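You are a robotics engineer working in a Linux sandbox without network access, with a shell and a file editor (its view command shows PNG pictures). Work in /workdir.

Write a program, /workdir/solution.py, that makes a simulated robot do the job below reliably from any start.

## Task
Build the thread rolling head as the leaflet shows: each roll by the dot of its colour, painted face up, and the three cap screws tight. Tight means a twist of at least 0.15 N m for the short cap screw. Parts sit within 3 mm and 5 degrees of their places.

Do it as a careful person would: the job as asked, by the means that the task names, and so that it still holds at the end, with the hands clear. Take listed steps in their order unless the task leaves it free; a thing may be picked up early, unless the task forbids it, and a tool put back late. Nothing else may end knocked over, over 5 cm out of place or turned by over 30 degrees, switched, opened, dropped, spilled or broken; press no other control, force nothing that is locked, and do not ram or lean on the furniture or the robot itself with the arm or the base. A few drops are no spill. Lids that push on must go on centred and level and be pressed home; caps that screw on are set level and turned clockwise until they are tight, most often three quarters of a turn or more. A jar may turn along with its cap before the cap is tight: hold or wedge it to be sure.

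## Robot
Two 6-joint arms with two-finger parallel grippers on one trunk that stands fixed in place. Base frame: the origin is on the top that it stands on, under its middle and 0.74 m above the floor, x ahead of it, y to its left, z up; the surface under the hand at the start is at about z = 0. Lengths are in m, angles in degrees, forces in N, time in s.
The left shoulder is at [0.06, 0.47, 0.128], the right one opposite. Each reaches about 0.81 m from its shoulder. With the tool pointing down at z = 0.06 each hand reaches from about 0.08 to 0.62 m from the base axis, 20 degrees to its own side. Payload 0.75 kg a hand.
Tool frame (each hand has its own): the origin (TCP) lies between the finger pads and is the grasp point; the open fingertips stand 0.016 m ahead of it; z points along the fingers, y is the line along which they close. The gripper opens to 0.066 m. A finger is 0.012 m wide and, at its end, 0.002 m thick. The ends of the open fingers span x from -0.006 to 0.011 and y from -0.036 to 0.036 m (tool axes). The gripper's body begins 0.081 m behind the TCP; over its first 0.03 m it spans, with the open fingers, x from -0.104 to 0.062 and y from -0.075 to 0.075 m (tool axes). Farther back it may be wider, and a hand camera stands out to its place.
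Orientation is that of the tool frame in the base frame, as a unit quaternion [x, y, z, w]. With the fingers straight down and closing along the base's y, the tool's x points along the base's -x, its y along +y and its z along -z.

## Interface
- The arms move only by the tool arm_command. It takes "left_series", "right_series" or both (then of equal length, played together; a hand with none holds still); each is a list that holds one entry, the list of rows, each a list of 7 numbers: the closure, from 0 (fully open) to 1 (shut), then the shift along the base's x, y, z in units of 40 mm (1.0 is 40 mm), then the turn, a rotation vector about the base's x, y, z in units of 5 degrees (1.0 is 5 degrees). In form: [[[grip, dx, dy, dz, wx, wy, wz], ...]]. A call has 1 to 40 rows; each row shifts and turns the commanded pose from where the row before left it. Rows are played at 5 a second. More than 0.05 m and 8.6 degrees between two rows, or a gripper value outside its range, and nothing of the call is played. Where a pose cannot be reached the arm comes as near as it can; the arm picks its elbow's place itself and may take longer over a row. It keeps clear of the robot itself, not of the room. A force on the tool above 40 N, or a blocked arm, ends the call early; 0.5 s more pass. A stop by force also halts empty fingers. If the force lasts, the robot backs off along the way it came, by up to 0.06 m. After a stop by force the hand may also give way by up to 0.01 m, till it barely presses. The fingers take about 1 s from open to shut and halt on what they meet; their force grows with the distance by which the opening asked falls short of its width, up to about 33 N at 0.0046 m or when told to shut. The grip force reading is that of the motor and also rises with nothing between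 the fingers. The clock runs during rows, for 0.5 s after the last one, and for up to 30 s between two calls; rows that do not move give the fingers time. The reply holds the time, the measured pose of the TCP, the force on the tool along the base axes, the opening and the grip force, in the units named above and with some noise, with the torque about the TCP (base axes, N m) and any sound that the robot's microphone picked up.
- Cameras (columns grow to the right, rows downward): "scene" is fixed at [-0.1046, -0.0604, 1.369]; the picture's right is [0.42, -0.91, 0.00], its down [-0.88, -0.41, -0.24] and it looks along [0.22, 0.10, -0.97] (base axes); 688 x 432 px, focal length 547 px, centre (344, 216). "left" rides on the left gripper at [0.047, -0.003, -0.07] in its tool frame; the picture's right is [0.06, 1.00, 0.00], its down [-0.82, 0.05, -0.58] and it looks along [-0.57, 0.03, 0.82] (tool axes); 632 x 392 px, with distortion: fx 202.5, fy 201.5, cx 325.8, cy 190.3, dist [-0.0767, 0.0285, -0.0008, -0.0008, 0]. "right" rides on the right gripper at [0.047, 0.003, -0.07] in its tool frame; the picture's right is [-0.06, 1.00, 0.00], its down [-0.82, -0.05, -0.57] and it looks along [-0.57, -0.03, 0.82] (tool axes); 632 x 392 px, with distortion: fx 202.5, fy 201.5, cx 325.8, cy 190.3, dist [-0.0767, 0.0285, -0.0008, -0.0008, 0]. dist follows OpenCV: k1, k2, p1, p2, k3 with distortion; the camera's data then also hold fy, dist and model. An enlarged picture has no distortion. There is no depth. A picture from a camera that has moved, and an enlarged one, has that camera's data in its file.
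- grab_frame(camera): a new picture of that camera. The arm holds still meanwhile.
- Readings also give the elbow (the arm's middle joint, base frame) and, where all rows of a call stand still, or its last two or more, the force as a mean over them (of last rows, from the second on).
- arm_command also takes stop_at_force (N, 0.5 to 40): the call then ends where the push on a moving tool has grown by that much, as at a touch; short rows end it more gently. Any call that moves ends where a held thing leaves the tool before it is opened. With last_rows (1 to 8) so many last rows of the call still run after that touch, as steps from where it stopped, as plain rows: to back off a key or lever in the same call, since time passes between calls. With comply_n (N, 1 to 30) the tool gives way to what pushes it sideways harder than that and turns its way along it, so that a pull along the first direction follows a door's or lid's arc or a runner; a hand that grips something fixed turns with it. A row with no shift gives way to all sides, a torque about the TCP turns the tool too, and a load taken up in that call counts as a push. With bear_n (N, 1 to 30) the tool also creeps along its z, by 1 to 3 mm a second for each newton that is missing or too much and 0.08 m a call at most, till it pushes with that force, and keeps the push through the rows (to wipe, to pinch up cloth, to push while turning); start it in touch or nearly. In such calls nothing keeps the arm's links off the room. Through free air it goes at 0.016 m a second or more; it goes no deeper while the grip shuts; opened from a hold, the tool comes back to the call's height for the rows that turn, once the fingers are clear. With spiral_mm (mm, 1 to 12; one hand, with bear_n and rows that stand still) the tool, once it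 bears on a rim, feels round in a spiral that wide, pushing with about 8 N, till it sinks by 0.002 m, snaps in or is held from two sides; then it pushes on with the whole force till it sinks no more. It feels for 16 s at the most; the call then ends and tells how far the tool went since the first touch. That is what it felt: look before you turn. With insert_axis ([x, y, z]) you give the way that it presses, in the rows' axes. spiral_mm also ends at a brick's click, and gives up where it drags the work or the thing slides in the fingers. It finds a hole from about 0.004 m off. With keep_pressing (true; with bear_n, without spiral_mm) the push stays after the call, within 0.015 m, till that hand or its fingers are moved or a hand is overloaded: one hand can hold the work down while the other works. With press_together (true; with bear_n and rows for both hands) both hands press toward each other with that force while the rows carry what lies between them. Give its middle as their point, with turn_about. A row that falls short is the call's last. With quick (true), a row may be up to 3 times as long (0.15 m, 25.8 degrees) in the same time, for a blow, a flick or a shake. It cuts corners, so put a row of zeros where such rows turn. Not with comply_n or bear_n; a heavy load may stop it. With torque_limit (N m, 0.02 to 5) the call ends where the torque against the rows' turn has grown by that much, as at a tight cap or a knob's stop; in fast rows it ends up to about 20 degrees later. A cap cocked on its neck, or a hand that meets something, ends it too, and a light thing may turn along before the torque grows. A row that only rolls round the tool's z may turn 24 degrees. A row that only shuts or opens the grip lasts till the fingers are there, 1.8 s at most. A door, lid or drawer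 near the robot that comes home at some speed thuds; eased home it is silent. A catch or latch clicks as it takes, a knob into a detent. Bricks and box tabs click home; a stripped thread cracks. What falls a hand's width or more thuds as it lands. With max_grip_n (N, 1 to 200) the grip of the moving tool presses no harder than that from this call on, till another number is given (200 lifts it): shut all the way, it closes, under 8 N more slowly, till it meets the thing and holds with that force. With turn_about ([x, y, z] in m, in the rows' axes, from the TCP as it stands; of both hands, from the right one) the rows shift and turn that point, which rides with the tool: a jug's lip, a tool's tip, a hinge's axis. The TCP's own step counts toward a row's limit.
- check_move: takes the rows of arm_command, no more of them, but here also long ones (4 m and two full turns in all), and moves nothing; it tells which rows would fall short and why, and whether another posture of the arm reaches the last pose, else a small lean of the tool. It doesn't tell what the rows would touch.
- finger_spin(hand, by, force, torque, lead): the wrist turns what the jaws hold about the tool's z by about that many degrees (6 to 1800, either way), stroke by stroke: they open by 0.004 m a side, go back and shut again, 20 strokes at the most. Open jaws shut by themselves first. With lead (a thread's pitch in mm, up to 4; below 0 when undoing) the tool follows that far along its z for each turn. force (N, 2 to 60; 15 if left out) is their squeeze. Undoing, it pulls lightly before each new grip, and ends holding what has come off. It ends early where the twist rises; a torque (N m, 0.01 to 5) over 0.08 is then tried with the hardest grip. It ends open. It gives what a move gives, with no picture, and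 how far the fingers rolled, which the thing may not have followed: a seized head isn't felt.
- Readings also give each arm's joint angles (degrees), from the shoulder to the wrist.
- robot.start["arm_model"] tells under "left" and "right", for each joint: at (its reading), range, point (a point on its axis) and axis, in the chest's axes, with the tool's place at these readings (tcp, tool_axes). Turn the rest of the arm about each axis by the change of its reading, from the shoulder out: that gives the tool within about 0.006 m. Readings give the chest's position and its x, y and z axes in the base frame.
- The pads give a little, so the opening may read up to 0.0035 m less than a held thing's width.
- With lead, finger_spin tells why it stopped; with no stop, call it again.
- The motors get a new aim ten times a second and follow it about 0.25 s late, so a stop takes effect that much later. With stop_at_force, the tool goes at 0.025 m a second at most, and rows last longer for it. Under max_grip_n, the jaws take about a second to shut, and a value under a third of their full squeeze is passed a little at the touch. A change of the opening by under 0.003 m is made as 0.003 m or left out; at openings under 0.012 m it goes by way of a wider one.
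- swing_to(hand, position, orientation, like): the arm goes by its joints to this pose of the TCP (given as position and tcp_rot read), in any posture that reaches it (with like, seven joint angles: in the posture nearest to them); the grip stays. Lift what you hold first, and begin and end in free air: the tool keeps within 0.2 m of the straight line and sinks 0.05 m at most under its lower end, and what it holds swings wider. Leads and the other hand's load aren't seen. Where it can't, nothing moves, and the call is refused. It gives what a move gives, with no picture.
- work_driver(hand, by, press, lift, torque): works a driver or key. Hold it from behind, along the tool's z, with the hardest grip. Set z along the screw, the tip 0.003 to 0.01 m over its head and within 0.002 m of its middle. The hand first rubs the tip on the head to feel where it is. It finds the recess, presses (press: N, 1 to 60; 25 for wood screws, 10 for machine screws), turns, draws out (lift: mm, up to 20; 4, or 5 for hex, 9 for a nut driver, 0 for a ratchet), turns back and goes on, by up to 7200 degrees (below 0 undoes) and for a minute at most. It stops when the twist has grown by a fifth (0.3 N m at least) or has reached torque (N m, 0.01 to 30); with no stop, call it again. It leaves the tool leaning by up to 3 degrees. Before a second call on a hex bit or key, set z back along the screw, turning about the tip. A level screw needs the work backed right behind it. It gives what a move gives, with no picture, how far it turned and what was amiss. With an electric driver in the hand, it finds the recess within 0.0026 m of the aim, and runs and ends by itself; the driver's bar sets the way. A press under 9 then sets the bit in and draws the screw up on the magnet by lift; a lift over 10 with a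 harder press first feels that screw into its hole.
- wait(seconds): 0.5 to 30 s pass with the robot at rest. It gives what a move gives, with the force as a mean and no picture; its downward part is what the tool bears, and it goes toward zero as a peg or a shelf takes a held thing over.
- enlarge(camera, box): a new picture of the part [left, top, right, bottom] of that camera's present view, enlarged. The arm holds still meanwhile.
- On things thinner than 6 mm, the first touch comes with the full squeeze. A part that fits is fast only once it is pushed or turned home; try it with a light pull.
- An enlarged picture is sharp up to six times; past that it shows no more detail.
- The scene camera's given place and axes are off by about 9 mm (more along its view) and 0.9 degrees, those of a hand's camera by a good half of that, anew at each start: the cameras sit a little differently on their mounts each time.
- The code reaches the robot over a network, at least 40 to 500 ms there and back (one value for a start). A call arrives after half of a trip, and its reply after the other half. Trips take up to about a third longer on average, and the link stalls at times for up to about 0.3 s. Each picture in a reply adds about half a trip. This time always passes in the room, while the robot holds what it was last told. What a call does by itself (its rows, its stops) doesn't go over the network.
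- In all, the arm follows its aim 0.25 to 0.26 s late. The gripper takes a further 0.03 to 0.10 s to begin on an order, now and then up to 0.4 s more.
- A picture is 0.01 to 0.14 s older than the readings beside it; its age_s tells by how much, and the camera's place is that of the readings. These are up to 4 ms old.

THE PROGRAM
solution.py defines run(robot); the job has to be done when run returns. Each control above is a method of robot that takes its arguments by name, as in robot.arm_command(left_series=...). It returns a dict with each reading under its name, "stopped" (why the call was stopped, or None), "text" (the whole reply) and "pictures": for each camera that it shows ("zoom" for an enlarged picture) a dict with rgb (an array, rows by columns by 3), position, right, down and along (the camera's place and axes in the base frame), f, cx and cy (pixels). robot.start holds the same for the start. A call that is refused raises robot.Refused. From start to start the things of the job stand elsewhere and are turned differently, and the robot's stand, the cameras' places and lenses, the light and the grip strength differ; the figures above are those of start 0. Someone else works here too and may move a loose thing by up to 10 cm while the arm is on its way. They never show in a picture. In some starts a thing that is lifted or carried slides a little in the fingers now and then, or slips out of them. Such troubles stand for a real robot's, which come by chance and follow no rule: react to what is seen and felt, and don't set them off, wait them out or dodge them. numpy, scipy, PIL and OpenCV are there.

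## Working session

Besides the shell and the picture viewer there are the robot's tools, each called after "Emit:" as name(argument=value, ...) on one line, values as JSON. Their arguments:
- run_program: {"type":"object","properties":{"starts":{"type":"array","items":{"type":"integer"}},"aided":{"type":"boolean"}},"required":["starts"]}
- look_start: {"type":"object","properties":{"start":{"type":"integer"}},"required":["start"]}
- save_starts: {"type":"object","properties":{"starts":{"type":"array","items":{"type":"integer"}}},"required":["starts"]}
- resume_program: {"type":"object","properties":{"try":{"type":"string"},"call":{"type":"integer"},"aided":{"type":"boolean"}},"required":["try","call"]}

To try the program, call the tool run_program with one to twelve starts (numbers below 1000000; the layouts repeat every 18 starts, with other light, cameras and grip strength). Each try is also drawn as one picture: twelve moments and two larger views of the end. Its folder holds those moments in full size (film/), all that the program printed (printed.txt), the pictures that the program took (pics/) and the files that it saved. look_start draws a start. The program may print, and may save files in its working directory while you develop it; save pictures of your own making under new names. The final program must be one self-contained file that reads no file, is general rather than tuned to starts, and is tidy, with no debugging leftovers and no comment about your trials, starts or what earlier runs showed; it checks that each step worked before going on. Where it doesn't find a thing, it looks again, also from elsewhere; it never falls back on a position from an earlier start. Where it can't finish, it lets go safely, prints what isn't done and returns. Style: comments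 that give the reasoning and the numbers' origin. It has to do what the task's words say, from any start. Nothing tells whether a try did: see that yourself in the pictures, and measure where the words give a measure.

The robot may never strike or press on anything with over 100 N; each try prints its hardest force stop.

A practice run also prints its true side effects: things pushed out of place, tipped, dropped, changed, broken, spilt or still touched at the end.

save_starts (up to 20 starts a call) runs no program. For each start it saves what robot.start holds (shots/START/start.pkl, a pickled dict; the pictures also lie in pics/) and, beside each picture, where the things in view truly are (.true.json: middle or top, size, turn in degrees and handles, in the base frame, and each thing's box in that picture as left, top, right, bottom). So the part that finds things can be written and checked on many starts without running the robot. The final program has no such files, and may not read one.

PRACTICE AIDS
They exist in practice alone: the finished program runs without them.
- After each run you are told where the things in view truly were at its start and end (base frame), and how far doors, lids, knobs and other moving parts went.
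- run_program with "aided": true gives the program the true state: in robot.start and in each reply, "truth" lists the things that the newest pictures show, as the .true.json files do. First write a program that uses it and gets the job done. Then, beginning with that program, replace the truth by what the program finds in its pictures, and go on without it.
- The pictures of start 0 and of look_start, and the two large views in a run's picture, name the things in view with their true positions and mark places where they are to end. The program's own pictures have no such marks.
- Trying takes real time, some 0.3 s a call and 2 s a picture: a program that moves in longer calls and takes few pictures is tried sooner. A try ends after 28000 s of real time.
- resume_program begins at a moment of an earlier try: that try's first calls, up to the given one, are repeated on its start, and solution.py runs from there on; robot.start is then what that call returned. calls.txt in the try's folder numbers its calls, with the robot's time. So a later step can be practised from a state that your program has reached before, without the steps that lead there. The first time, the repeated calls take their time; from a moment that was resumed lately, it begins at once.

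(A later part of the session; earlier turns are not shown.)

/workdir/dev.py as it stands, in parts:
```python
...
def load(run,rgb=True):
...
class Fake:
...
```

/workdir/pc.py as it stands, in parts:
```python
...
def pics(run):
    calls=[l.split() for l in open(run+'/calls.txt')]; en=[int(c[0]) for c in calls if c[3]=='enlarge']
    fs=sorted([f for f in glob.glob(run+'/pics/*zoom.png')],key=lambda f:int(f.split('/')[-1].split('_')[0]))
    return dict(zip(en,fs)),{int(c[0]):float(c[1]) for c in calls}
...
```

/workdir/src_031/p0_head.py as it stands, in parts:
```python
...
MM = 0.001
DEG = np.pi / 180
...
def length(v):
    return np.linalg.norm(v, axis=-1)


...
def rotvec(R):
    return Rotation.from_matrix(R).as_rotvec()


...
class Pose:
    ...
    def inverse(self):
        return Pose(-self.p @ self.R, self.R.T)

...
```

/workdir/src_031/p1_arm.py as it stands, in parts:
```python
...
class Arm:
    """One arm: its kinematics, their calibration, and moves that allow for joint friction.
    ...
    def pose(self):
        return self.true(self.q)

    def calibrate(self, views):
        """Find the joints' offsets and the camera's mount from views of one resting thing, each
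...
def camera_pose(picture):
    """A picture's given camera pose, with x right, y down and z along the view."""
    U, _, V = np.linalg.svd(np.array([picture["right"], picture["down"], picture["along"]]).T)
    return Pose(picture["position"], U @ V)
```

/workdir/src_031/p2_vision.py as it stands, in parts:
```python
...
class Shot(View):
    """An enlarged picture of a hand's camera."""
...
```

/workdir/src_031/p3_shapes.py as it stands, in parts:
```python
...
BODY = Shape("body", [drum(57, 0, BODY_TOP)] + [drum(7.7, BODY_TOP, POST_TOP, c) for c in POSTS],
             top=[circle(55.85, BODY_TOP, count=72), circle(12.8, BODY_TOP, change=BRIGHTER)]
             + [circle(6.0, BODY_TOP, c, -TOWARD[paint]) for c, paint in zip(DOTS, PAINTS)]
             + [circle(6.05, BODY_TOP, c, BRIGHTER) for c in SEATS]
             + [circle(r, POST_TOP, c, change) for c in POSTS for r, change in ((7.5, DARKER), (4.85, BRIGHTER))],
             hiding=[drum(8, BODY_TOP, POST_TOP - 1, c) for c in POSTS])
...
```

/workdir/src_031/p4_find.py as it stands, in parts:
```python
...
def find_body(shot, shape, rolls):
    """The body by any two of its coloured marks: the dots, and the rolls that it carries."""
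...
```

Emit:
run_program(starts=[112,113,114,115,116,117,118,119,120,121,122,123])

```text
start 112: the program ran to its end; ended at 1501 s after 812 calls; force stops 0; side effects: none; picture: runs/031_start112/film.png
truly, at the start (base frame, m): rolling head body middle [0.22, 0.111, 0.035], turned 35.0 degrees; roll spindle middle [0.476, 0.175, 0.036], turned -102.0 degrees; bronze thrust ring middle [0.31, 0.226, 0.004], turned 118.0 degrees; red thread roll middle [0.25, -0.118, 0.013], turned -105.0 degrees; roll spindle middle [0.466, 0.132, 0.036], turned -102.0 degrees; bronze thrust ring middle [0.1, 0.145, 0.004], turned -99.0 degrees; yellow thread roll middle [0.191, -0.268, 0.013], turned -162.0 degrees; roll spindle middle [0.457, 0.089, 0.036], turned -102.0 degrees; bronze thrust ring middle [0.23, 0.233, 0.004], turned -97.0 degrees; blue thread roll middle [0.173, -0.046, 0.013], turned 168.0 degrees; front plate middle [0.389, 0.364, 0.011], turned -159.0 degrees; short cap screw middle [0.227, -0.017, 0.005], turned 122.0 degrees; short cap screw middle [0.467, -0.073, 0.005], turned 46.0 degrees; short cap screw middle [0.479, -0.135, 0.005], turned -14.0 degrees; yellow hex key middle [0.365, -0.212, 0.065], turned -3.0 degrees; spindle block middle [0.466, 0.132, 0.011], turned -102.0 degrees
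truly, at the end (base frame, m): rolling head body middle [0.22, 0.11, 0.035], turned 34.0 degrees; roll spindle middle [0.192, 0.108, 0.052], turned -161.0 degrees; bronze thrust ring middle [0.192, 0.108, 0.038], turned 92.0 degrees; red thread roll middle [0.235, 0.087, 0.056], turned -147.0 degrees; roll spindle middle [0.235, 0.087, 0.052], turned 169.0 degrees; yellow thread roll middle [0.192, 0.109, 0.056], turned -25.0 degrees; roll spindle middle [0.232, 0.136, 0.052], turned -100.0 degrees; bronze thrust ring middle [0.232, 0.136, 0.038], turned -92.0 degrees; blue thread roll middle [0.232, 0.136, 0.056], turned 97.0 degrees; front plate middle [0.228, 0.11, 0.08], turned -86.0 degrees; short cap screw middle [0.195, 0.147, 0.071], turned -87.0 degrees; short cap screw middle [0.265, 0.114, 0.071], turned -120.0 degrees; short cap screw middle [0.2, 0.07, 0.071], turned -73.0 degrees; yellow hex key middle [0.365, -0.212, 0.065], turned -3.0 degrees; screw block middle [0.368, -0.146, 0.028], turned -93.0 degrees
Trouble: the fingers missed the plate
Screw 1 is tight, at a twist of 0.23 N m.
Screw 2 is tight, at a twist of 0.21 N m.
Screw 3 is tight, at a twist of 0.21 N m.
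The head is built and its screws are tight.

start 113: the program ran to its end; ended at 1641 s after 888 calls; force stops 0; side effects: none; picture: runs/031_start113/film.png
truly, at the start (base frame, m): rolling head body middle [0.161, 0.07, 0.035], turned 108.0 degrees; roll spindle middle [0.316, 0.196, 0.036], turned -94.0 degrees; bronze thrust ring middle [0.191, 0.366, 0.004], turned 0.0 degrees; red thread roll middle [0.203, -0.224, 0.013], turned -138.0 degrees; roll spindle middle [0.313, 0.152, 0.036], turned -94.0 degrees; bronze thrust ring middle [0.128, 0.179, 0.004], turned 148.0 degrees; yellow thread roll middle [0.16, -0.345, 0.013], turned 2.0 degrees; roll spindle middle [0.309, 0.108, 0.036], turned -94.0 degrees; bronze thrust ring middle [0.38, -0.057, 0.004], turned -176.0 degrees; blue thread roll middle [0.282, 0.006, 0.013], turned -125.0 degrees; front plate middle [0.356, 0.382, 0.011], turned -117.0 degrees; short cap screw middle [0.263, -0.059, 0.005], turned 49.0 degrees; short cap screw middle [0.362, -0.009, 0.005], turned -36.0 degrees; short cap screw middle [0.378, -0.151, 0.005], turned 114.0 degrees; yellow hex key middle [0.32, -0.246, 0.065], turned 0.0 degrees; spindle block middle [0.313, 0.152, 0.011], turned -94.0 degrees
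truly, at the end (base frame, m): rolling head body middle [0.191, 0.088, 0.035], turned 110.0 degrees; roll spindle middle [0.218, 0.098, 0.052], turned -127.0 degrees; bronze thrust ring middle [0.186, 0.061, 0.038], turned 19.0 degrees; red thread roll middle [0.218, 0.098, 0.056], turned -75.0 degrees; roll spindle middle [0.17, 0.106, 0.052], turned -162.0 degrees; yellow thread roll middle [0.187, 0.061, 0.056], turned -114.0 degrees; roll spindle middle [0.187, 0.06, 0.052], turned 164.0 degrees; bronze thrust ring middle [0.17, 0.106, 0.038], turned 136.0 degrees; blue thread roll middle [0.17, 0.106, 0.056], turned 131.0 degrees; front plate middle [0.198, 0.083, 0.08], turned -130.0 degrees; short cap screw middle [0.226, 0.059, 0.071], turned -75.0 degrees; short cap screw middle [0.2, 0.132, 0.071], turned -16.0 degrees; short cap screw middle [0.149, 0.073, 0.071], turned -68.0 degrees; yellow hex key middle [0.32, -0.246, 0.065], turned 0.0 degrees; screw block middle [0.32, -0.18, 0.028], turned -90.0 degrees; job card middle [0.61, -0.42, 0.0], turned -85.0 degrees
Trouble: the spindle has slipped out of the fingers
Trouble: the spindle had to be pushed free
Screw 1 is tight, at a twist of 0.23 N m.
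Screw 2 is tight, at a twist of 0.24 N m.
Screw 3 is tight, at a twist of 0.24 N m.
The head is built and its screws are tight.

start 114: the program ran to its end; ended at 1533 s after 822 calls; force stops 0; side effects: none; picture: runs/031_start114/film.png
truly, at the start (base frame, m): rolling head body middle [0.292, 0.064, 0.035], turned -99.0 degrees; roll spindle middle [0.313, 0.288, 0.036], turned -73.0 degrees; bronze thrust ring middle [0.458, 0.205, 0.004], turned 76.0 degrees; red thread roll middle [0.177, 0.017, 0.013], turned -100.0 degrees; roll spindle middle [0.326, 0.246, 0.036], turned -73.0 degrees; bronze thrust ring middle [0.155, 0.181, 0.004], turned -17.0 degrees; yellow thread roll middle [0.286, -0.134, 0.013], turned 1.0 degrees; roll spindle middle [0.338, 0.204, 0.036], turned -73.0 degrees; bronze thrust ring middle [0.215, 0.334, 0.004], turned -51.0 degrees; blue thread roll middle [0.264, -0.061, 0.013], turned -19.0 degrees; front plate middle [0.467, 0.382, 0.011], turned -70.0 degrees; short cap screw middle [0.427, -0.014, 0.005], turned -1.0 degrees; short cap screw middle [0.37, -0.108, 0.019], turned -90.0 degrees; short cap screw middle [0.535, -0.08, 0.005], turned -107.0 degrees; yellow hex key middle [0.37, -0.196, 0.065], turned 0.0 degrees; screw block middle [0.37, -0.13, 0.028], turned -90.0 degrees
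truly, at the end (base frame, m): rolling head body middle [0.292, 0.064, 0.035], turned -100.0 degrees; roll spindle middle [0.31, 0.085, 0.052], turned -85.0 degrees; bronze thrust ring middle [0.264, 0.069, 0.038], turned 37.0 degrees; red thread roll middle [0.265, 0.068, 0.056], turned -93.0 degrees; roll spindle middle [0.264, 0.068, 0.052], turned -160.0 degrees; yellow thread roll middle [0.31, 0.085, 0.056], turned -53.0 degrees; roll spindle middle [0.302, 0.037, 0.052], turned -40.0 degrees; bronze thrust ring middle [0.302, 0.037, 0.038], turned -9.0 degrees; blue thread roll middle [0.302, 0.037, 0.056], turned 34.0 degrees; front plate middle [0.3, 0.063, 0.08], turned -100.0 degrees; short cap screw middle [0.336, 0.056, 0.071], turned -103.0 degrees; short cap screw middle [0.263, 0.029, 0.071], turned 5.0 degrees; short cap screw middle [0.276, 0.106, 0.071], turned -83.0 degrees; yellow hex key middle [0.37, -0.196, 0.065], turned 0.0 degrees; spindle block middle [0.326, 0.246, 0.011], turned -73.0 degrees
Screw 1 is tight, at a twist of 0.19 N m.
Screw 2 is tight, at a twist of 0.18 N m.
Screw 3 is tight, at a twist of 0.19 N m.
The head is built and its screws are tight.

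start 115: the program ran to its end; ended at 638 s after 415 calls; force stops 0; side effects: none; picture: runs/031_start115/film.png
truly, at the start (base frame, m): rolling head body middle [0.139, 0.272, 0.035], turned 140.0 degrees; roll spindle middle [0.384, 0.113, 0.036], turned -83.0 degrees; bronze thrust ring middle [0.201, 0.134, 0.004], turned 175.0 degrees; red thread roll middle [0.115, -0.202, 0.013], turned -95.0 degrees; roll spindle middle [0.389, 0.07, 0.036], turned -83.0 degrees; bronze thrust ring middle [0.244, 0.064, 0.004], turned -152.0 degrees; yellow thread roll middle [0.144, -0.262, 0.013], turned 93.0 degrees; roll spindle middle [0.395, 0.026, 0.036], turned -83.0 degrees; bronze thrust ring middle [0.243, -0.012, 0.004], turned -11.0 degrees; blue thread roll middle [0.247, -0.127, 0.013], turned -80.0 degrees; front plate middle [0.333, 0.275, 0.011], turned -44.0 degrees; short cap screw middle [0.197, -0.121, 0.005], turned -39.0 degrees; short cap screw middle [0.383, -0.189, 0.005], turned 0.0 degrees; short cap screw middle [0.247, -0.248, 0.005], turned 29.0 degrees; spindle block middle [0.389, 0.07, 0.011], turned -83.0 degrees; yellow hex key middle [0.32, -0.246, 0.065], turned 0.0 degrees
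truly, at the end (base frame, m): rolling head body middle [0.139, 0.272, 0.035], turned 140.0 degrees; roll spindle middle [0.384, 0.113, 0.036], turned -83.0 degrees; bronze thrust ring middle [0.201, 0.134, 0.004], turned 175.0 degrees; red thread roll middle [0.115, -0.202, 0.013], turned -95.0 degrees; roll spindle middle [0.389, 0.07, 0.036], turned -83.0 degrees; bronze thrust ring middle [0.244, 0.064, 0.004], turned -152.0 degrees; yellow thread roll middle [0.144, -0.262, 0.013], turned 93.0 degrees; roll spindle middle [0.395, 0.026, 0.036], turned -83.0 degrees; bronze thrust ring middle [0.243, -0.012, 0.004], turned -11.0 degrees; blue thread roll middle [0.247, -0.127, 0.013], turned -80.0 degrees; front plate middle [0.333, 0.275, 0.011], turned -44.0 degrees; short cap screw middle [0.197, -0.121, 0.005], turned -39.0 degrees; short cap screw middle [0.383, -0.189, 0.005], turned 0.0 degrees; short cap screw middle [0.247, -0.248, 0.005], turned 29.0 degrees; yellow hex key middle [0.32, -0.246, 0.065], turned 0.0 degrees; screw block middle [0.32, -0.18, 0.028], turned -90.0 degrees
Trouble: the right arm's views of the body do not agree
Trouble: the right arm's views of the body do not agree
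Trouble: the right arm's views of the body do not agree
Trouble: the right arm's views of the body do not agree
Trouble: the right arm's views of the body do not agree
Trouble: the right arm's views of the body do not agree
Trouble: the right arm's views of the body do not agree
Trouble: the right arm's views of the body do not agree
Trouble: the right arm's views of the body do not agree
Not done: spindle 1 is not on; spindle 2 is not on; spindle 3 is not on; ring 1 is not on; ring 2 is not on; ring 3 is not on; red roll 1 is not on; blue roll 2 is not on; yellow roll 3 is not on; plate 1 is not on; screw 1 is not on; screw 2 is not on; screw 3 is not on; screw 1 is not tight; screw 2 is not tight; screw 3 is not tight

start 116: the program ran to its end; ended at 1931 s after 1030 calls; force stops 0; side effects: none; picture: runs/031_start116/film.png
truly, at the start (base frame, m): rolling head body middle [0.375, 0.054, 0.035], turned 117.0 degrees; roll spindle middle [0.282, 0.311, 0.036], turned -74.0 degrees; bronze thrust ring middle [0.17, 0.026, 0.004], turned -39.0 degrees; red thread roll middle [0.142, -0.052, 0.013], turned 137.0 degrees; roll spindle middle [0.294, 0.268, 0.036], turned -74.0 degrees; bronze thrust ring middle [0.367, 0.278, 0.004], turned 151.0 degrees; yellow thread roll middle [0.278, -0.246, 0.013], turned 97.0 degrees; roll spindle middle [0.306, 0.226, 0.036], turned -74.0 degrees; bronze thrust ring middle [0.429, 0.236, 0.004], turned 63.0 degrees; blue thread roll middle [0.239, 0.0, 0.013], turned -63.0 degrees; front plate middle [0.446, 0.388, 0.011], turned -162.0 degrees; short cap screw middle [0.244, -0.078, 0.005], turned -128.0 degrees; short cap screw middle [0.462, -0.103, 0.005], turned 150.0 degrees; short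 cap screw middle [0.293, -0.155, 0.005], turned 155.0 degrees; yellow hex key middle [0.37, -0.196, 0.065], turned 0.0 degrees; spindle block middle [0.294, 0.268, 0.011], turned -74.0 degrees
truly, at the end (base frame, m): rolling head body middle [0.372, 0.072, 0.035], turned 118.0 degrees; roll spindle middle [0.348, 0.087, 0.052], turned -152.0 degrees; bronze thrust ring middle [0.371, 0.044, 0.038], turned 9.0 degrees; red thread roll middle [0.397, 0.086, 0.056], turned -163.0 degrees; roll spindle middle [0.397, 0.086, 0.052], turned -123.0 degrees; bronze thrust ring middle [0.397, 0.085, 0.038], turned 89.0 degrees; yellow thread roll middle [0.371, 0.045, 0.056], turned -175.0 degrees; roll spindle middle [0.371, 0.044, 0.052], turned -66.0 degrees; bronze thrust ring middle [0.348, 0.087, 0.038], turned 5.0 degrees; blue thread roll middle [0.348, 0.087, 0.056], turned 40.0 degrees; front plate middle [0.379, 0.069, 0.08], turned -122.0 degrees; short cap screw middle [0.374, 0.117, 0.071], turned 26.0 degrees; short cap screw middle [0.332, 0.051, 0.071], turned -96.0 degrees; short cap screw middle [0.41, 0.048, 0.071], turned -92.0 degrees; spindle block middle [0.294, 0.268, 0.011], turned -74.0 degrees; yellow hex key middle [0.37, -0.196, 0.065], turned 0.0 degrees
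Trouble: the head is not where it was
Trouble: the left arm was stopped: stopped in row 9 (left hand): the held thing left the tool; the commanded pose is now the measured one
Trouble: the red roll had to be pushed free
Trouble: the red roll cannot be put on as it is held
Screw 1 is tight, at a twist of 0.20 N m.
Screw 2 is tight, at a twist of 0.18 N m.
Screw 3 is tight, at a twist of 0.21 N m.
The head is built and its screws are tight.

start 117: the program ran to its end; ended at 1447 s after 748 calls; force stops 0; side effects: none; picture: runs/031_start117/film.png
truly, at the start (base frame, m): rolling head body middle [0.261, -0.01, 0.035], turned -81.0 degrees; roll spindle middle [0.403, 0.169, 0.036], turned -108.0 degrees; bronze thrust ring middle [0.269, 0.146, 0.004], turned -113.0 degrees; red thread roll middle [0.309, -0.315, 0.013], turned 10.0 degrees; roll spindle middle [0.39, 0.127, 0.036], turned -108.0 degrees; bronze thrust ring middle [0.401, 0.362, 0.004], turned -9.0 degrees; yellow thread roll middle [0.101, -0.27, 0.013], turned -14.0 degrees; roll spindle middle [0.376, 0.085, 0.036], turned -108.0 degrees; bronze thrust ring middle [0.237, 0.402, 0.004], turned 147.0 degrees; blue thread roll middle [0.154, 0.018, 0.013], turned -98.0 degrees; front plate middle [0.053, 0.312, 0.011], turned -86.0 degrees; short cap screw middle [0.202, -0.109, 0.005], turned -166.0 degrees; short cap screw middle [0.36, -0.121, 0.005], turned 149.0 degrees; short cap screw middle [0.314, -0.228, 0.005], turned -73.0 degrees; yellow hex key middle [0.423, -0.161, 0.065], turned 1.0 degrees; screw block middle [0.421, -0.095, 0.028], turned -89.0 degrees
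truly, at the end (base frame, m): rolling head body middle [0.261, -0.01, 0.035], turned -80.0 degrees; roll spindle middle [0.279, -0.032, 0.052], turned -126.0 degrees; bronze thrust ring middle [0.271, 0.016, 0.038], turned -103.0 degrees; red thread roll middle [0.234, -0.015, 0.056], turned 50.0 degrees; roll spindle middle [0.271, 0.016, 0.052], turned -65.0 degrees; bronze thrust ring middle [0.233, -0.015, 0.038], turned -44.0 degrees; yellow thread roll middle [0.271, 0.016, 0.056], turned 100.0 degrees; roll spindle middle [0.234, -0.015, 0.052], turned -110.0 degrees; bronze thrust ring middle [0.279, -0.032, 0.038], turned -128.0 degrees; blue thread roll middle [0.279, -0.032, 0.056], turned 151.0 degrees; front plate middle [0.257, -0.005, 0.08], turned 40.0 degrees; short cap screw middle [0.245, -0.052, 0.071], turned -120.0 degrees; short cap screw middle [0.232, 0.024, 0.071], turned 23.0 degrees; short cap screw middle [0.305, -0.003, 0.071], turned -117.0 degrees; yellow hex key middle [0.423, -0.161, 0.065], turned 1.0 degrees; job card middle [0.61, -0.42, 0.0], turned -85.0 degrees
Trouble: the left arm was stopped: stopped in row 5 (left hand): the held thing left the tool; the commanded pose is now the measured one
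Screw 1 is tight, at a twist of 0.31 N m.
Screw 2 is tight, at a twist of 0.29 N m.
Screw 3 is tight, at a twist of 0.28 N m.
The head is built and its screws are tight.

start 118: the program ran to its end; ended at 1474 s after 769 calls; force stops 0; side effects: none; picture: runs/031_start118/film.png
truly, at the start (base frame, m): rolling head body middle [0.256, 0.09, 0.035], turned -70.0 degrees; roll spindle middle [0.463, 0.148, 0.036], turned -81.0 degrees; bronze thrust ring middle [0.16, 0.231, 0.004], turned 30.0 degrees; red thread roll middle [0.138, 0.0, 0.013], turned -10.0 degrees; roll spindle middle [0.47, 0.105, 0.036], turned -81.0 degrees; bronze thrust ring middle [0.277, 0.217, 0.004], turned -98.0 degrees; yellow thread roll middle [0.212, -0.259, 0.013], turned 74.0 degrees; roll spindle middle [0.477, 0.061, 0.036], turned -81.0 degrees; bronze thrust ring middle [0.209, 0.451, 0.004], turned 10.0 degrees; blue thread roll middle [0.251, -0.105, 0.013], turned 119.0 degrees; front plate middle [0.414, 0.38, 0.011], turned -24.0 degrees; short cap screw middle [0.36, 0.076, 0.005], turned 82.0 degrees; short cap screw middle [0.305, -0.204, 0.005], turned 58.0 degrees; short cap screw middle [0.229, -0.171, 0.005], turned 15.0 degrees; spindle block middle [0.47, 0.105, 0.011], turned -81.0 degrees; yellow hex key middle [0.37, -0.196, 0.065], turned 0.0 degrees
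truly, at the end (base frame, m): rolling head body middle [0.256, 0.089, 0.035], turned -70.0 degrees; roll spindle middle [0.23, 0.08, 0.052], turned -115.0 degrees; red thread roll middle [0.23, 0.08, 0.056], turned -52.0 degrees; roll spindle middle [0.278, 0.071, 0.052], turned -145.0 degrees; bronze thrust ring middle [0.23, 0.079, 0.038], turned -94.0 degrees; yellow thread roll middle [0.261, 0.117, 0.056], turned 18.0 degrees; roll spindle middle [0.261, 0.117, 0.052], turned -129.0 degrees; bronze thrust ring middle [0.278, 0.071, 0.038], turned -16.0 degrees; blue thread roll middle [0.278, 0.071, 0.056], turned -162.0 degrees; front plate middle [0.251, 0.094, 0.08], turned 51.0 degrees; short cap screw middle [0.222, 0.118, 0.071], turned 46.0 degrees; short cap screw middle [0.298, 0.105, 0.071], turned -78.0 degrees; short cap screw middle [0.248, 0.045, 0.071], turned -75.0 degrees; yellow hex key middle [0.37, -0.196, 0.065], turned 0.0 degrees; screw block middle [0.37, -0.13, 0.028], turned -90.0 degrees
Screw 1 is tight, at a twist of 0.23 N m.
Screw 2 is tight, at a twist of 0.23 N m.
Screw 3 is tight, at a twist of 0.26 N m.
The head is built and its screws are tight.

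start 119: the program ran to its end; ended at 1356 s after 756 calls; force stops 0; side effects: none; picture: runs/031_start119/film.png
truly, at the start (base frame, m): rolling head body middle [0.152, 0.111, 0.035], turned -46.0 degrees; roll spindle middle [0.318, 0.212, 0.036], turned -104.0 degrees; bronze thrust ring middle [0.428, 0.149, 0.004], turned 122.0 degrees; red thread roll middle [0.201, -0.193, 0.013], turned 98.0 degrees; roll spindle middle [0.308, 0.169, 0.036], turned -104.0 degrees; bronze thrust ring middle [0.425, 0.212, 0.004], turned -22.0 degrees; yellow thread roll middle [0.259, -0.1, 0.013], turned -81.0 degrees; roll spindle middle [0.297, 0.126, 0.036], turned -104.0 degrees; bronze thrust ring middle [0.409, 0.077, 0.004], turned 125.0 degrees; blue thread roll middle [0.174, -0.06, 0.013], turned 3.0 degrees; front plate middle [0.259, 0.38, 0.011], turned -130.0 degrees; short cap screw middle [0.312, -0.021, 0.005], turned -29.0 degrees; short cap screw middle [0.448, -0.06, 0.005], turned -29.0 degrees; short cap screw middle [0.204, -0.117, 0.005], turned 37.0 degrees; yellow hex key middle [0.37, -0.196, 0.065], turned 0.0 degrees; spindle block middle [0.308, 0.169, 0.011], turned -104.0 degrees
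truly, at the end (base frame, m): rolling head body middle [0.184, 0.117, 0.035], turned -42.0 degrees; roll spindle middle [0.176, 0.144, 0.052], turned -40.0 degrees; bronze thrust ring middle [0.176, 0.143, 0.038], turned 155.0 degrees; red thread roll middle [0.166, 0.097, 0.056], turned 100.0 degrees; roll spindle middle [0.212, 0.111, 0.052], turned -131.0 degrees; bronze thrust ring middle [0.166, 0.097, 0.038], turned -49.0 degrees; yellow thread roll middle [0.176, 0.143, 0.056], turned -77.0 degrees; roll spindle middle [0.166, 0.097, 0.052], turned -87.0 degrees; bronze thrust ring middle [0.212, 0.111, 0.038], turned 69.0 degrees; blue thread roll middle [0.212, 0.111, 0.056], turned 6.0 degrees; front plate middle [0.187, 0.11, 0.08], turned -162.0 degrees; short cap screw middle [0.199, 0.074, 0.071], turned -16.0 degrees; short cap screw middle [0.214, 0.151, 0.071], turned -62.0 degrees; short cap screw middle [0.14, 0.126, 0.071], turned 29.0 degrees; yellow hex key middle [0.37, -0.196, 0.065], turned 0.0 degrees; spindle block middle [0.308, 0.169, 0.011], turned -104.0 degrees
Screw 1 is tight, at a twist of 0.30 N m.
Screw 2 is tight, at a twist of 0.24 N m.
Screw 3 is tight, at a twist of 0.30 N m.
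The head is built and its screws are tight.

start 120: the program ran to its end; ended at 1693 s after 774 calls; force stops 0; side effects: none; picture: runs/031_start120/film.png
truly, at the start (base frame, m): rolling head body middle [0.265, 0.076, 0.035], turned -99.0 degrees; roll spindle middle [0.456, 0.184, 0.036], turned -103.0 degrees; bronze thrust ring middle [0.181, 0.408, 0.004], turned 22.0 degrees; red thread roll middle [0.164, -0.057, 0.013], turned 27.0 degrees; roll spindle middle [0.446, 0.141, 0.036], turned -103.0 degrees; bronze thrust ring middle [0.324, 0.183, 0.004], turned 11.0 degrees; yellow thread roll middle [0.281, -0.24, 0.013], turned -24.0 degrees; roll spindle middle [0.436, 0.098, 0.036], turned -103.0 degrees; bronze thrust ring middle [0.362, 0.314, 0.004], turned 72.0 degrees; blue thread roll middle [0.16, 0.034, 0.013], turned 80.0 degrees; front plate middle [0.51, 0.387, 0.011], turned 51.0 degrees; short cap screw middle [0.448, -0.004, 0.005], turned -66.0 degrees; short cap screw middle [0.387, -0.1, 0.019], turned -94.0 degrees; short cap screw middle [0.461, -0.156, 0.005], turned -143.0 degrees; yellow hex key middle [0.381, -0.188, 0.065], turned -4.0 degrees; spindle block middle [0.446, 0.141, 0.011], turned -103.0 degrees
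truly, at the end (base frame, m): rolling head body middle [0.265, 0.076, 0.035], turned -99.0 degrees; roll spindle middle [0.237, 0.08, 0.052], turned -144.0 degrees; bronze thrust ring middle [0.275, 0.05, 0.038], turned -23.0 degrees; red thread roll middle [0.237, 0.08, 0.056], turned 78.0 degrees; roll spindle middle [0.283, 0.098, 0.052], turned -84.0 degrees; bronze thrust ring middle [0.283, 0.098, 0.038], turned 2.0 degrees; yellow thread roll middle [0.283, 0.098, 0.056], turned -62.0 degrees; roll spindle middle [0.275, 0.05, 0.052], turned -99.0 degrees; bronze thrust ring middle [0.237, 0.08, 0.038], turned 17.0 degrees; blue thread roll middle [0.275, 0.05, 0.056], turned 145.0 degrees; front plate middle [0.262, 0.083, 0.08], turned 21.0 degrees; short cap screw middle [0.249, 0.118, 0.071], turned -73.0 degrees; short cap screw middle [0.237, 0.041, 0.071], turned 3.0 degrees; short cap screw middle [0.309, 0.069, 0.071], turned -57.0 degrees; yellow hex key middle [0.381, -0.188, 0.065], turned -4.0 degrees
Trouble: the fingers missed the blue roll
Screw 1 is tight, at a twist of 0.28 N m.
Screw 2 is tight, at a twist of 0.25 N m.
Screw 3 is tight, at a twist of 0.27 N m.
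The head is built and its screws are tight.

start 121: the program ran to its end; ended at 1584 s after 786 calls; force stops 0; side effects: none; picture: runs/031_start121/film.png
truly, at the start (base frame, m): rolling head body middle [0.244, 0.087, 0.035], turned -97.0 degrees; roll spindle middle [0.45, 0.256, 0.036], turned -112.0 degrees; bronze thrust ring middle [0.229, 0.393, 0.004], turned -173.0 degrees; red thread roll middle [0.189, -0.104, 0.013], turned 158.0 degrees; roll spindle middle [0.433, 0.215, 0.036], turned -112.0 degrees; bronze thrust ring middle [0.368, 0.075, 0.004], turned -85.0 degrees; yellow thread roll middle [0.237, -0.221, 0.013], turned 57.0 degrees; roll spindle middle [0.416, 0.174, 0.036], turned -112.0 degrees; bronze thrust ring middle [0.281, 0.263, 0.004], turned 76.0 degrees; blue thread roll middle [0.226, -0.024, 0.013], turned -75.0 degrees; front plate middle [0.295, 0.52, 0.011], turned 21.0 degrees; short cap screw middle [0.462, -0.071, 0.005], turned -4.0 degrees; short cap screw middle [0.432, -0.017, 0.005], turned 94.0 degrees; short cap screw middle [0.448, -0.24, 0.005], turned -10.0 degrees; yellow hex key middle [0.35, -0.201, 0.065], turned -2.0 degrees; screw block middle [0.352, -0.135, 0.028], turned -92.0 degrees
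truly, at the end (base frame, m): rolling head body middle [0.245, 0.086, 0.035], turned -98.0 degrees; roll spindle middle [0.262, 0.109, 0.052], turned -128.0 degrees; bronze thrust ring middle [0.255, 0.06, 0.038], turned 74.0 degrees; red thread roll middle [0.217, 0.089, 0.056], turned -179.0 degrees; roll spindle middle [0.217, 0.09, 0.052], turned -172.0 degrees; bronze thrust ring middle [0.262, 0.109, 0.038], turned -77.0 degrees; yellow thread roll middle [0.262, 0.109, 0.056], turned 109.0 degrees; roll spindle middle [0.255, 0.06, 0.052], turned 172.0 degrees; bronze thrust ring middle [0.217, 0.089, 0.038], turned 53.0 degrees; blue thread roll middle [0.256, 0.061, 0.056], turned -51.0 degrees; front plate middle [0.252, 0.085, 0.08], turned -97.0 degrees; short cap screw middle [0.289, 0.08, 0.071], turned -86.0 degrees; short cap screw middle [0.217, 0.051, 0.071], turned -87.0 degrees; short cap screw middle [0.227, 0.128, 0.071], turned -85.0 degrees; yellow hex key middle [0.35, -0.201, 0.065], turned -2.0 degrees; spindle block middle [0.433, 0.215, 0.011], turned -112.0 degrees
Trouble: the fingers missed the blue roll
Screw 1 is tight, at a twist of 0.20 N m.
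Screw 2 is tight, at a twist of 0.23 N m.
Screw 3 is tight, at a twist of 0.23 N m.
The head is built and its screws are tight.

start 122: the program ran to its end; ended at 1483 s after 812 calls; force stops 0; side effects: none; picture: runs/031_start122/film.png
truly, at the start (base frame, m): rolling head body middle [0.266, 0.051, 0.035], turned -91.0 degrees; roll spindle middle [0.329, 0.248, 0.036], turned -92.0 degrees; bronze thrust ring middle [0.176, 0.256, 0.004], turned -154.0 degrees; red thread roll middle [0.254, -0.145, 0.013], turned -64.0 degrees; roll spindle middle [0.328, 0.204, 0.036], turned -92.0 degrees; bronze thrust ring middle [0.092, 0.289, 0.004], turned 24.0 degrees; yellow thread roll middle [0.148, -0.1, 0.013], turned 147.0 degrees; roll spindle middle [0.326, 0.16, 0.036], turned -92.0 degrees; bronze thrust ring middle [0.264, 0.348, 0.004], turned -11.0 degrees; blue thread roll middle [0.229, -0.056, 0.013], turned 126.0 degrees; front plate middle [0.386, 0.374, 0.011], turned -180.0 degrees; short cap screw middle [0.425, 0.126, 0.005], turned 2.0 degrees; short cap screw middle [0.38, 0.028, 0.005], turned -27.0 degrees; short cap screw middle [0.493, -0.022, 0.005], turned -12.0 degrees; yellow hex key middle [0.37, -0.196, 0.065], turned 0.0 degrees; screw block middle [0.37, -0.13, 0.028], turned -90.0 degrees
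truly, at the end (base frame, m): rolling head body middle [0.265, 0.051, 0.035], turned -92.0 degrees; roll spindle middle [0.28, 0.074, 0.052], turned -77.0 degrees; bronze thrust ring middle [0.28, 0.074, 0.038], turned -156.0 degrees; red thread roll middle [0.238, 0.052, 0.056], turned -49.0 degrees; roll spindle middle [0.237, 0.052, 0.052], turned -151.0 degrees; yellow thread roll middle [0.28, 0.074, 0.056], turned 160.0 degrees; roll spindle middle [0.279, 0.026, 0.052], turned 163.0 degrees; bronze thrust ring middle [0.238, 0.052, 0.038], turned -57.0 degrees; blue thread roll middle [0.279, 0.027, 0.056], turned 61.0 degrees; front plate middle [0.261, 0.058, 0.08], turned 28.0 degrees; short cap screw middle [0.31, 0.049, 0.071], turned 53.0 degrees; short cap screw middle [0.244, 0.09, 0.071], turned -19.0 degrees; short cap screw middle [0.242, 0.012, 0.071], turned -64.0 degrees; yellow hex key middle [0.37, -0.196, 0.065], turned 0.0 degrees; spindle block middle [0.328, 0.204, 0.011], turned -92.0 degrees
Trouble: the left arm was stopped: stopped in row 8 (left hand): the held thing left the tool; the commanded pose is now the measured one
Screw 1 is tight, at a twist of 0.23 N m.
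Screw 2 is tight, at a twist of 0.23 N m.
Screw 3 is tight, at a twist of 0.23 N m.
The head is built and its screws are tight.

start 123: the program ran to its end; ended at 1411 s after 783 calls; force stops 0; side effects: none; picture: runs/031_start123/film.png
truly, at the start (base frame, m): rolling head body middle [0.213, 0.103, 0.035], turned 104.0 degrees; roll spindle middle [0.359, 0.157, 0.036], turned -108.0 degrees; bronze thrust ring middle [0.458, -0.025, 0.004], turned 22.0 degrees; red thread roll middle [0.186, -0.065, 0.013], turned -2.0 degrees; roll spindle middle [0.346, 0.115, 0.036], turned -108.0 degrees; bronze thrust ring middle [0.274, 0.362, 0.004], turned -119.0 degrees; yellow thread roll middle [0.138, -0.161, 0.013], turned 13.0 degrees; roll spindle middle [0.332, 0.073, 0.036], turned -108.0 degrees; bronze thrust ring middle [0.508, 0.177, 0.004], turned -38.0 degrees; blue thread roll middle [0.305, -0.051, 0.013], turned -73.0 degrees; front plate middle [0.402, 0.4, 0.011], turned -49.0 degrees; short cap screw middle [0.391, 0.002, 0.005], turned -149.0 degrees; short cap screw middle [0.209, -0.135, 0.005], turned -60.0 degrees; short cap screw middle [0.37, -0.152, 0.019], turned -90.0 degrees; yellow hex key middle [0.37, -0.196, 0.065], turned 0.0 degrees; spindle block middle [0.346, 0.115, 0.011], turned -108.0 degrees
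truly, at the end (base frame, m): rolling head body middle [0.213, 0.102, 0.035], turned 104.0 degrees; roll spindle middle [0.205, 0.076, 0.052], turned -76.0 degrees; bronze thrust ring middle [0.194, 0.122, 0.038], turned 26.0 degrees; red thread roll middle [0.241, 0.109, 0.056], turned 71.0 degrees; roll spindle middle [0.194, 0.122, 0.052], turned -165.0 degrees; bronze thrust ring middle [0.241, 0.109, 0.038], turned -150.0 degrees; yellow thread roll middle [0.206, 0.076, 0.056], turned 28.0 degrees; roll spindle middle [0.241, 0.109, 0.052], turned -121.0 degrees; bronze thrust ring middle [0.205, 0.075, 0.038], turned -119.0 degrees; blue thread roll middle [0.194, 0.122, 0.056], turned -166.0 degrees; front plate middle [0.219, 0.097, 0.08], turned -136.0 degrees; short cap screw middle [0.226, 0.146, 0.071], turned -49.0 degrees; short cap screw middle [0.17, 0.092, 0.071], turned -96.0 degrees; short cap screw middle [0.244, 0.07, 0.071], turned 38.0 degrees; yellow hex key middle [0.37, -0.196, 0.065], turned 0.0 degrees
Screw 1 is tight, at a twist of 0.21 N m.
Screw 2 is tight, at a twist of 0.22 N m.
Screw 3 is tight, at a twist of 0.23 N m.
The head is built and its screws are tight.
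```

```bash
cd /workdir; cat pc.py nl.py; ls runs/031_start115 runs/031_start115/pics | head -30; ls runs/031_start115/pics | wc -l; head -80 runs/031_start115/calls.txt | cut -c1-170
```

```text
# pc.py RUN out.png cols scale call#... : pictures of a run without a log, by call number ; no numbers: list the enlarge calls
import sys,glob,cv2,numpy as np
from viz import sheet
def pics(run):
    calls=[l.split() for l in open(run+'/calls.txt')]; en=[int(c[0]) for c in calls if c[3]=='enlarge']
    fs=sorted([f for f in glob.glob(run+'/pics/*zoom.png')],key=lambda f:int(f.split('/')[-1].split('_')[0]))
    return dict(zip(en,fs)),{int(c[0]):float(c[1]) for c in calls}
if __name__=='__main__':
    P,T=pics(sys.argv[1])
    if len(sys.argv)<3: print(len(P),list(P)); sys.exit()
    idx=[int(x) for x in sys.argv[5:]]
    sheet([(255*(cv2.imread(P[i])/255)**.7).astype('u1') for i in idx],sys.argv[2],int(sys.argv[3]),float(sys.argv[4]),idx)
"""offline shots from a run without a log (uncalibrated: nominal camera pose)"""
from viz import *; from pc import pics; import json
lg0,_=pickle.load(open('runs/027_start60/log.pkl','rb'))
def shot(run,call,hand='left',opening=.066,cast=None):
    P,T=pics(run); f=P[call]; p=json.load(open(f[:-3]+'json')); p['rgb']=cv2.imread(f)[:,:,::-1].copy()
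    a=Arm(Fake(lg0),hand); tool=camera_pose(p)*a.read_mount.inverse(); a.q=a.inverse(tool.p,tool.R); a.calibrated=True; a.opening=opening
    return Shot(p,a)
runs/031_start115:
calls.txt
film
film.png
pics
printed.txt
solution.py

runs/031_start115/pics:
000_left.json
000_left.png
000_right.json
000_right.png
000_scene.json
000_scene.png
004_zoom.json
004_zoom.png
005_zoom.json
005_zoom.png
006_zoom.json
006_zoom.png
008_zoom.json
008_zoom.png
009_zoom.json
009_zoom.png
010_zoom.json
010_zoom.png
013_zoom.json
013_zoom.png
014_zoom.json
474
1 3.0 s arm_command
2 5.9 s arm_command
3 6.4 s enlarge
4 6.9 s enlarge
5 7.4 s enlarge
6 9.2 s arm_command
7 9.6 s enlarge
8 10.2 s enlarge
9 10.7 s enlarge
10 12.7 s arm_command
11 13.1 s enlarge
12 13.6 s enlarge
13 14.2 s enlarge
14 17.2 s arm_command
15 20.9 s arm_command
16 21.2 s enlarge
17 21.7 s enlarge
18 22.2 s enlarge
19 24.3 s arm_command
20 24.8 s enlarge
21 25.3 s enlarge
22 25.8 s enlarge
23 27.9 s arm_command
24 28.2 s enlarge
25 28.7 s enlarge
26 29.2 s enlarge
27 36.3 s arm_command
28 36.7 s enlarge
29 40.0 s arm_command
30 40.3 s enlarge
31 43.9 s arm_command
32 44.3 s enlarge
33 48.5 s arm_command
34 48.8 s enlarge
35 51.5 s arm_command
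36 51.8 s enlarge
37 54.5 s arm_command
38 54.9 s enlarge
39 57.6 s arm_command
40 57.9 s enlarge
41 60.8 s arm_command
42 61.2 s enlarge
43 63.2 s wait
44 64.7 s arm_command
45 66.5 s wait
46 68.0 s arm_command
47 73.5 s arm_command
48 76.5 s arm_command
49 76.9 s enlarge
50 77.4 s enlarge
51 77.9 s enlarge
52 79.7 s arm_command
53 80.0 s enlarge
54 80.5 s enlarge
55 81.0 s enlarge
56 82.8 s arm_command
57 83.1 s enlarge
58 83.6 s enlarge
59 84.1 s enlarge
60 87.2 s arm_command
61 90.9 s arm_command
62 91.2 s enlarge
63 91.7 s enlarge
64 92.3 s enlarge
65 94.1 s arm_command
66 94.5 s enlarge
67 95.0 s enlarge
68 95.5 s enlarge
69 97.4 s arm_command
70 97.8 s enlarge
71 98.3 s enlarge
72 98.8 s enlarge
73 105.8 s arm_command
74 106.2 s enlarge
75 109.5 s arm_command
76 109.9 s enlarge
77 113.5 s arm_command
78 113.9 s enlarge
79 118.1 s arm_command
80 118.5 s enlarge
```

View /workdir/runs/031_start115/film.png

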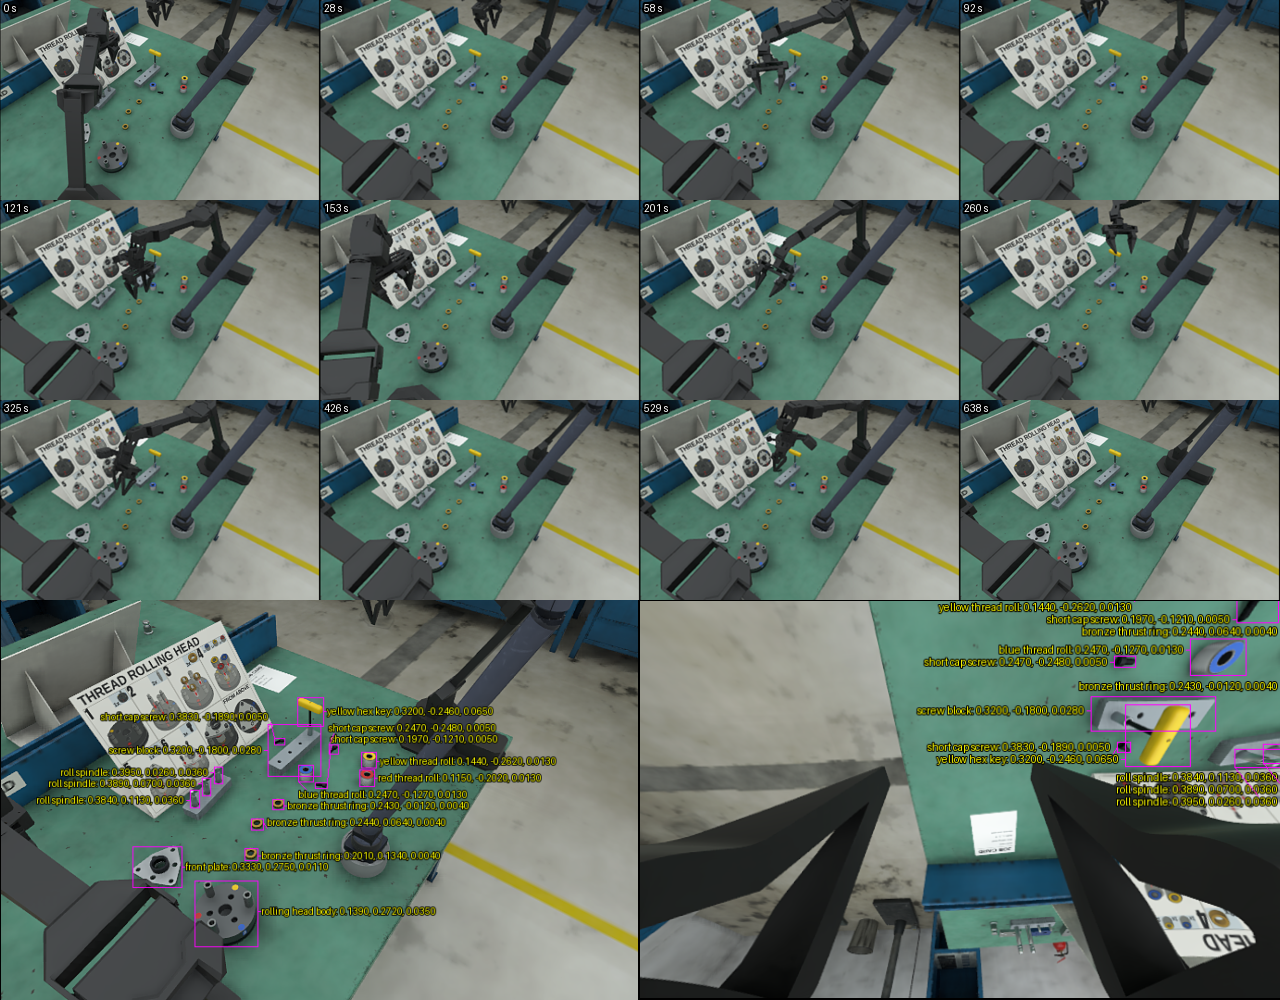

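```bash
cd /workdir; python3 pc.py runs/031_start115 v/a.png 4 0.5 28 30 32 34 36 38 40 42; cat > t23.py <<'EOF'
from nl import *
import pickle
run='runs/031_start115'
P,T=pics(run)
for calls in ((28,30,32,34,36,38,40,42),(74,76,78,80,82,84,86,88)):
  a=None; seen=[]
  for c in calls:
    f=P[c]; p=json.load(open(f[:-3]+'json')); p['rgb']=cv2.imread(f)[:,:,::-1].copy()
    if a is None: a=Arm(Fake(lg0),'right'); a.opening=.066
    tool=camera_pose(p)*a.read_mount.inverse(); a.q=a.inverse(tool.p,tool.R)
    s=Shot(p,a); h=find_body(s,BODY,[])
    print(c,np.round(a.q/DEG),round(length(s.camera.p-(.139,.272,.03)),3),[(round(x.support,2),round(x.seen,2),np.round(x.pose.p/MM,1),np.round(rotvec(x.pose.R)/DEG,1)) for x in h])
    if h: seen.append((s.q,s.camera.inverse()*h[0].pose))
  print(len(seen),a.calibrate(seen)[1],a.offset/DEG)
EOF
python3 t23.py; grep -h "calibrated" runs/027_start61/say.txt runs/028_start79/say.txt runs/030_start205/say.txt runs/02[3-6]_start{25,43}/say.txt 2>/dev/null
```

```text
28 [  73.   17.   64.   -2.   79. -135.] 0.419 [(np.float64(0.91), np.float64(0.97), array([155.2, 276. ,   3.6]), array([-0.5, -0.9, 47.4]))]
30 [ 69.  38.  44.  30.  82. -80.] 0.317 []
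32 [69. 28. 63. 19. 58.  1.] 0.319 []
34 [ 44.  -2. 104.  51.  86.  65.] 0.521 []
36 [74. 31. 55. 12. 83. 73.] 0.317 [(np.float64(0.88), np.float64(0.72), array([154.7, 262.2,  -2.9]), array([-1.5, -0.3, 47.7]))]
38 [ 73. -26. 122.  29.  44.  86.] 0.52 [(np.float64(0.72), np.float64(0.92), array([143.8, 258. , -11.4]), array([-0.7,  1. , 49.1]))]
40 [ 62.  31.  66.  50.  71. 110.] 0.318 [(np.float64(0.9), np.float64(0.96), array([137.4, 256.4, -10.6]), array([-2.3,  1.4, 49.3]))]
42 [ 69.  18.  91.  37.  28. 133.] 0.317 [(np.float64(0.85), np.float64(0.95), array([129.3, 266.8,  -1. ]), array([-0.2,  1. , 49.7]))]
5 0.16983188802607838 [-3.70894890e-06  2.48465794e-01 -2.47733134e-01  2.41374051e+00
 -5.59976249e-02 -3.04638604e+00]
74 [  73.   17.   63.   -2.   80. -136.] 0.42 [(np.float64(0.9), np.float64(0.97), array([154.9, 276. ,   3.5]), array([-0.5, -0.8, 47.4]))]
76 [ 69.  38.  42.  30.  83. -80.] 0.318 []
78 [68. 29. 62. 19. 59.  2.] 0.321 []
80 [ 44.  -2. 104.  51.  86.  65.] 0.521 []
82 [74. 31. 55. 12. 82. 73.] 0.318 [(np.float64(0.86), np.float64(0.72), array([154.6, 262.1,  -2.9]), array([-1.5, -0.3, 47.7]))]
84 [ 73. -26. 122.  28.  45.  87.] 0.524 [(np.float64(0.81), np.float64(0.92), array([144.1, 257.9, -11.4]), array([-0.7,  1. , 49.1]))]
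86 [ 62.  31.  66.  51.  70. 110.] 0.318 [(np.float64(0.9), np.float64(0.94), array([137.5, 256.4, -10.7]), array([-2.3,  1.4, 49.2]))]
88 [ 69.  18.  91.  37.  27. 133.] 0.315 [(np.float64(0.88), np.float64(0.93), array([129.5, 266.8,  -0.8]), array([-0.2,  1. , 49.7]))]
5 0.25866060930895435 [-3.47785754e-06  3.04091325e-01 -2.26258412e-01  2.31602095e+00
 -7.09660820e-02 -3.11238489e+00]
[42 46s] calibrated right 7 1.08 [-0.   0.5 -0.6  2.4 -0.  -2. ]
[59 76s] calibrated left 8 0.67 [-0.  -0.1  0.1  0.7  0.  -0.8]
[42 47s] calibrated right 8 0.89 [ 0.   0.3 -0.3  2.4 -0.1 -2.6]
[59 75s] calibrated left 8 0.48 [ 0.  -0.   0.1  0.8  0.  -0.7]
[42 54s] calibrated right 8 0.32 [-0.   0.3 -0.2  2.3 -0.1 -2.6]
[59 85s] calibrated left 8 0.42 [-0.  -0.1  0.1  0.7  0.1 -1.3]
[36 45s] calibrated right 7 0.49 [-0.   0.4 -0.3  2.4 -0.2 -2.4]
[53 76s] calibrated left 8 0.33 [-0.   0.  -0.   0.8  0.2 -0.2]
[42 51s] calibrated right 8 0.67 [-0.   0.3 -0.2  2.4 -0.2 -2.7]
[59 85s] calibrated left 8 0.42 [-0.   0.   0.1  0.8  0.  -0.2]
```

View /workdir/v/a.png

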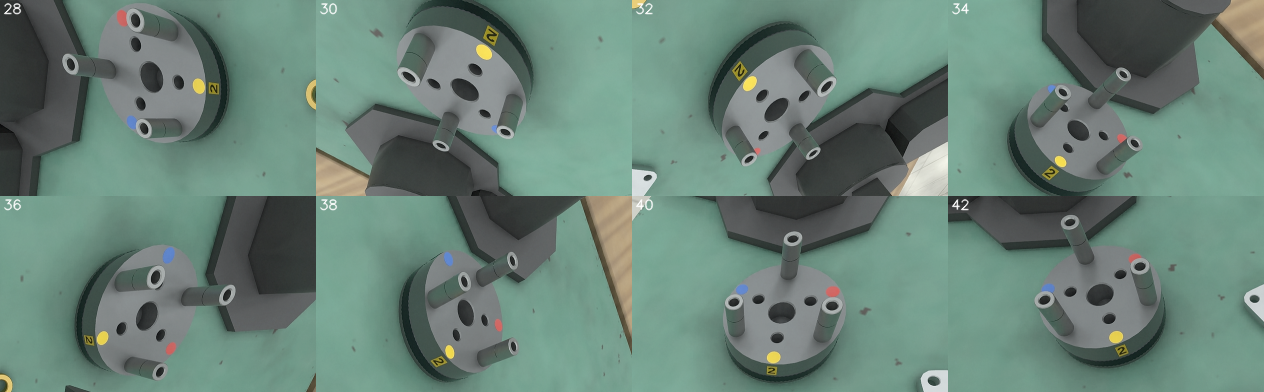

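```bash
cd /workdir; for s in 112 116 120 121; do echo "== $s"; cat runs/031_start$s/printed.txt | head -5; awk '$4=="wait"{printf "%s(%s) ", $1,$2}' runs/031_start$s/calls.txt; echo; done; python3 - <<'EOF'
from pc import pics
for s in (112,116,120,121):
    run=f'runs/031_start{s}'; P,T=pics(run)
    waits=[int(l.split()[0]) for l in open(run+'/calls.txt') if l.split()[3]=='wait']
    print(s,[(w,[c for c in P if c<w][-4:]) for w in waits[::2]])
EOF
```

```text
== 112
Trouble: the fingers missed the plate
Screw 1 is tight, at a twist of 0.23 N m.
Screw 2 is tight, at a twist of 0.21 N m.
Screw 3 is tight, at a twist of 0.21 N m.
The head is built and its screws are tight.
285(485.5) 288(492.2) 808(1493.2) 811(1500.1) 
== 116
Trouble: the head is not where it was
Trouble: the left arm was stopped: stopped in row 9 (left hand): the held thing left the tool; the commanded pose is now the measured one
Trouble: the red roll had to be pushed free
Trouble: the red roll cannot be put on as it is held
Screw 1 is tight, at a twist of 0.20 N m.
74(132.0) 77(136.9) 253(427.2) 255(431.1) 299(504.3) 301(507.4) 376(641.0) 383(658.0) 1026(1922.7) 1029(1929.6) 
== 120
Trouble: the fingers missed the blue roll
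Screw 1 is tight, at a twist of 0.28 N m.
Screw 2 is tight, at a twist of 0.25 N m.
Screw 3 is tight, at a twist of 0.27 N m.
The head is built and its screws are tight.
239(474.9) 242(482.3) 770(1682.7) 773(1691.2) 
== 121
Trouble: the fingers missed the blue roll
Screw 1 is tight, at a twist of 0.20 N m.
Screw 2 is tight, at a twist of 0.23 N m.
Screw 3 is tight, at a twist of 0.23 N m.
The head is built and its screws are tight.
229(413.7) 232(420.7) 782(1574.7) 785(1582.4) 
112 [(285, [262, 265, 274, 277]), (808, [558, 682, 685, 807])]
116 [(74, [57, 59, 61, 73]), (253, [230, 233, 242, 244]), (299, [284, 286, 289, 292]), (376, [364, 367, 374, 375]), (1026, [762, 910, 913, 1025])]
120 [(239, [216, 219, 229, 231]), (770, [534, 649, 652, 769])]
121 [(229, [207, 210, 219, 221]), (782, [550, 666, 669, 781])]
```

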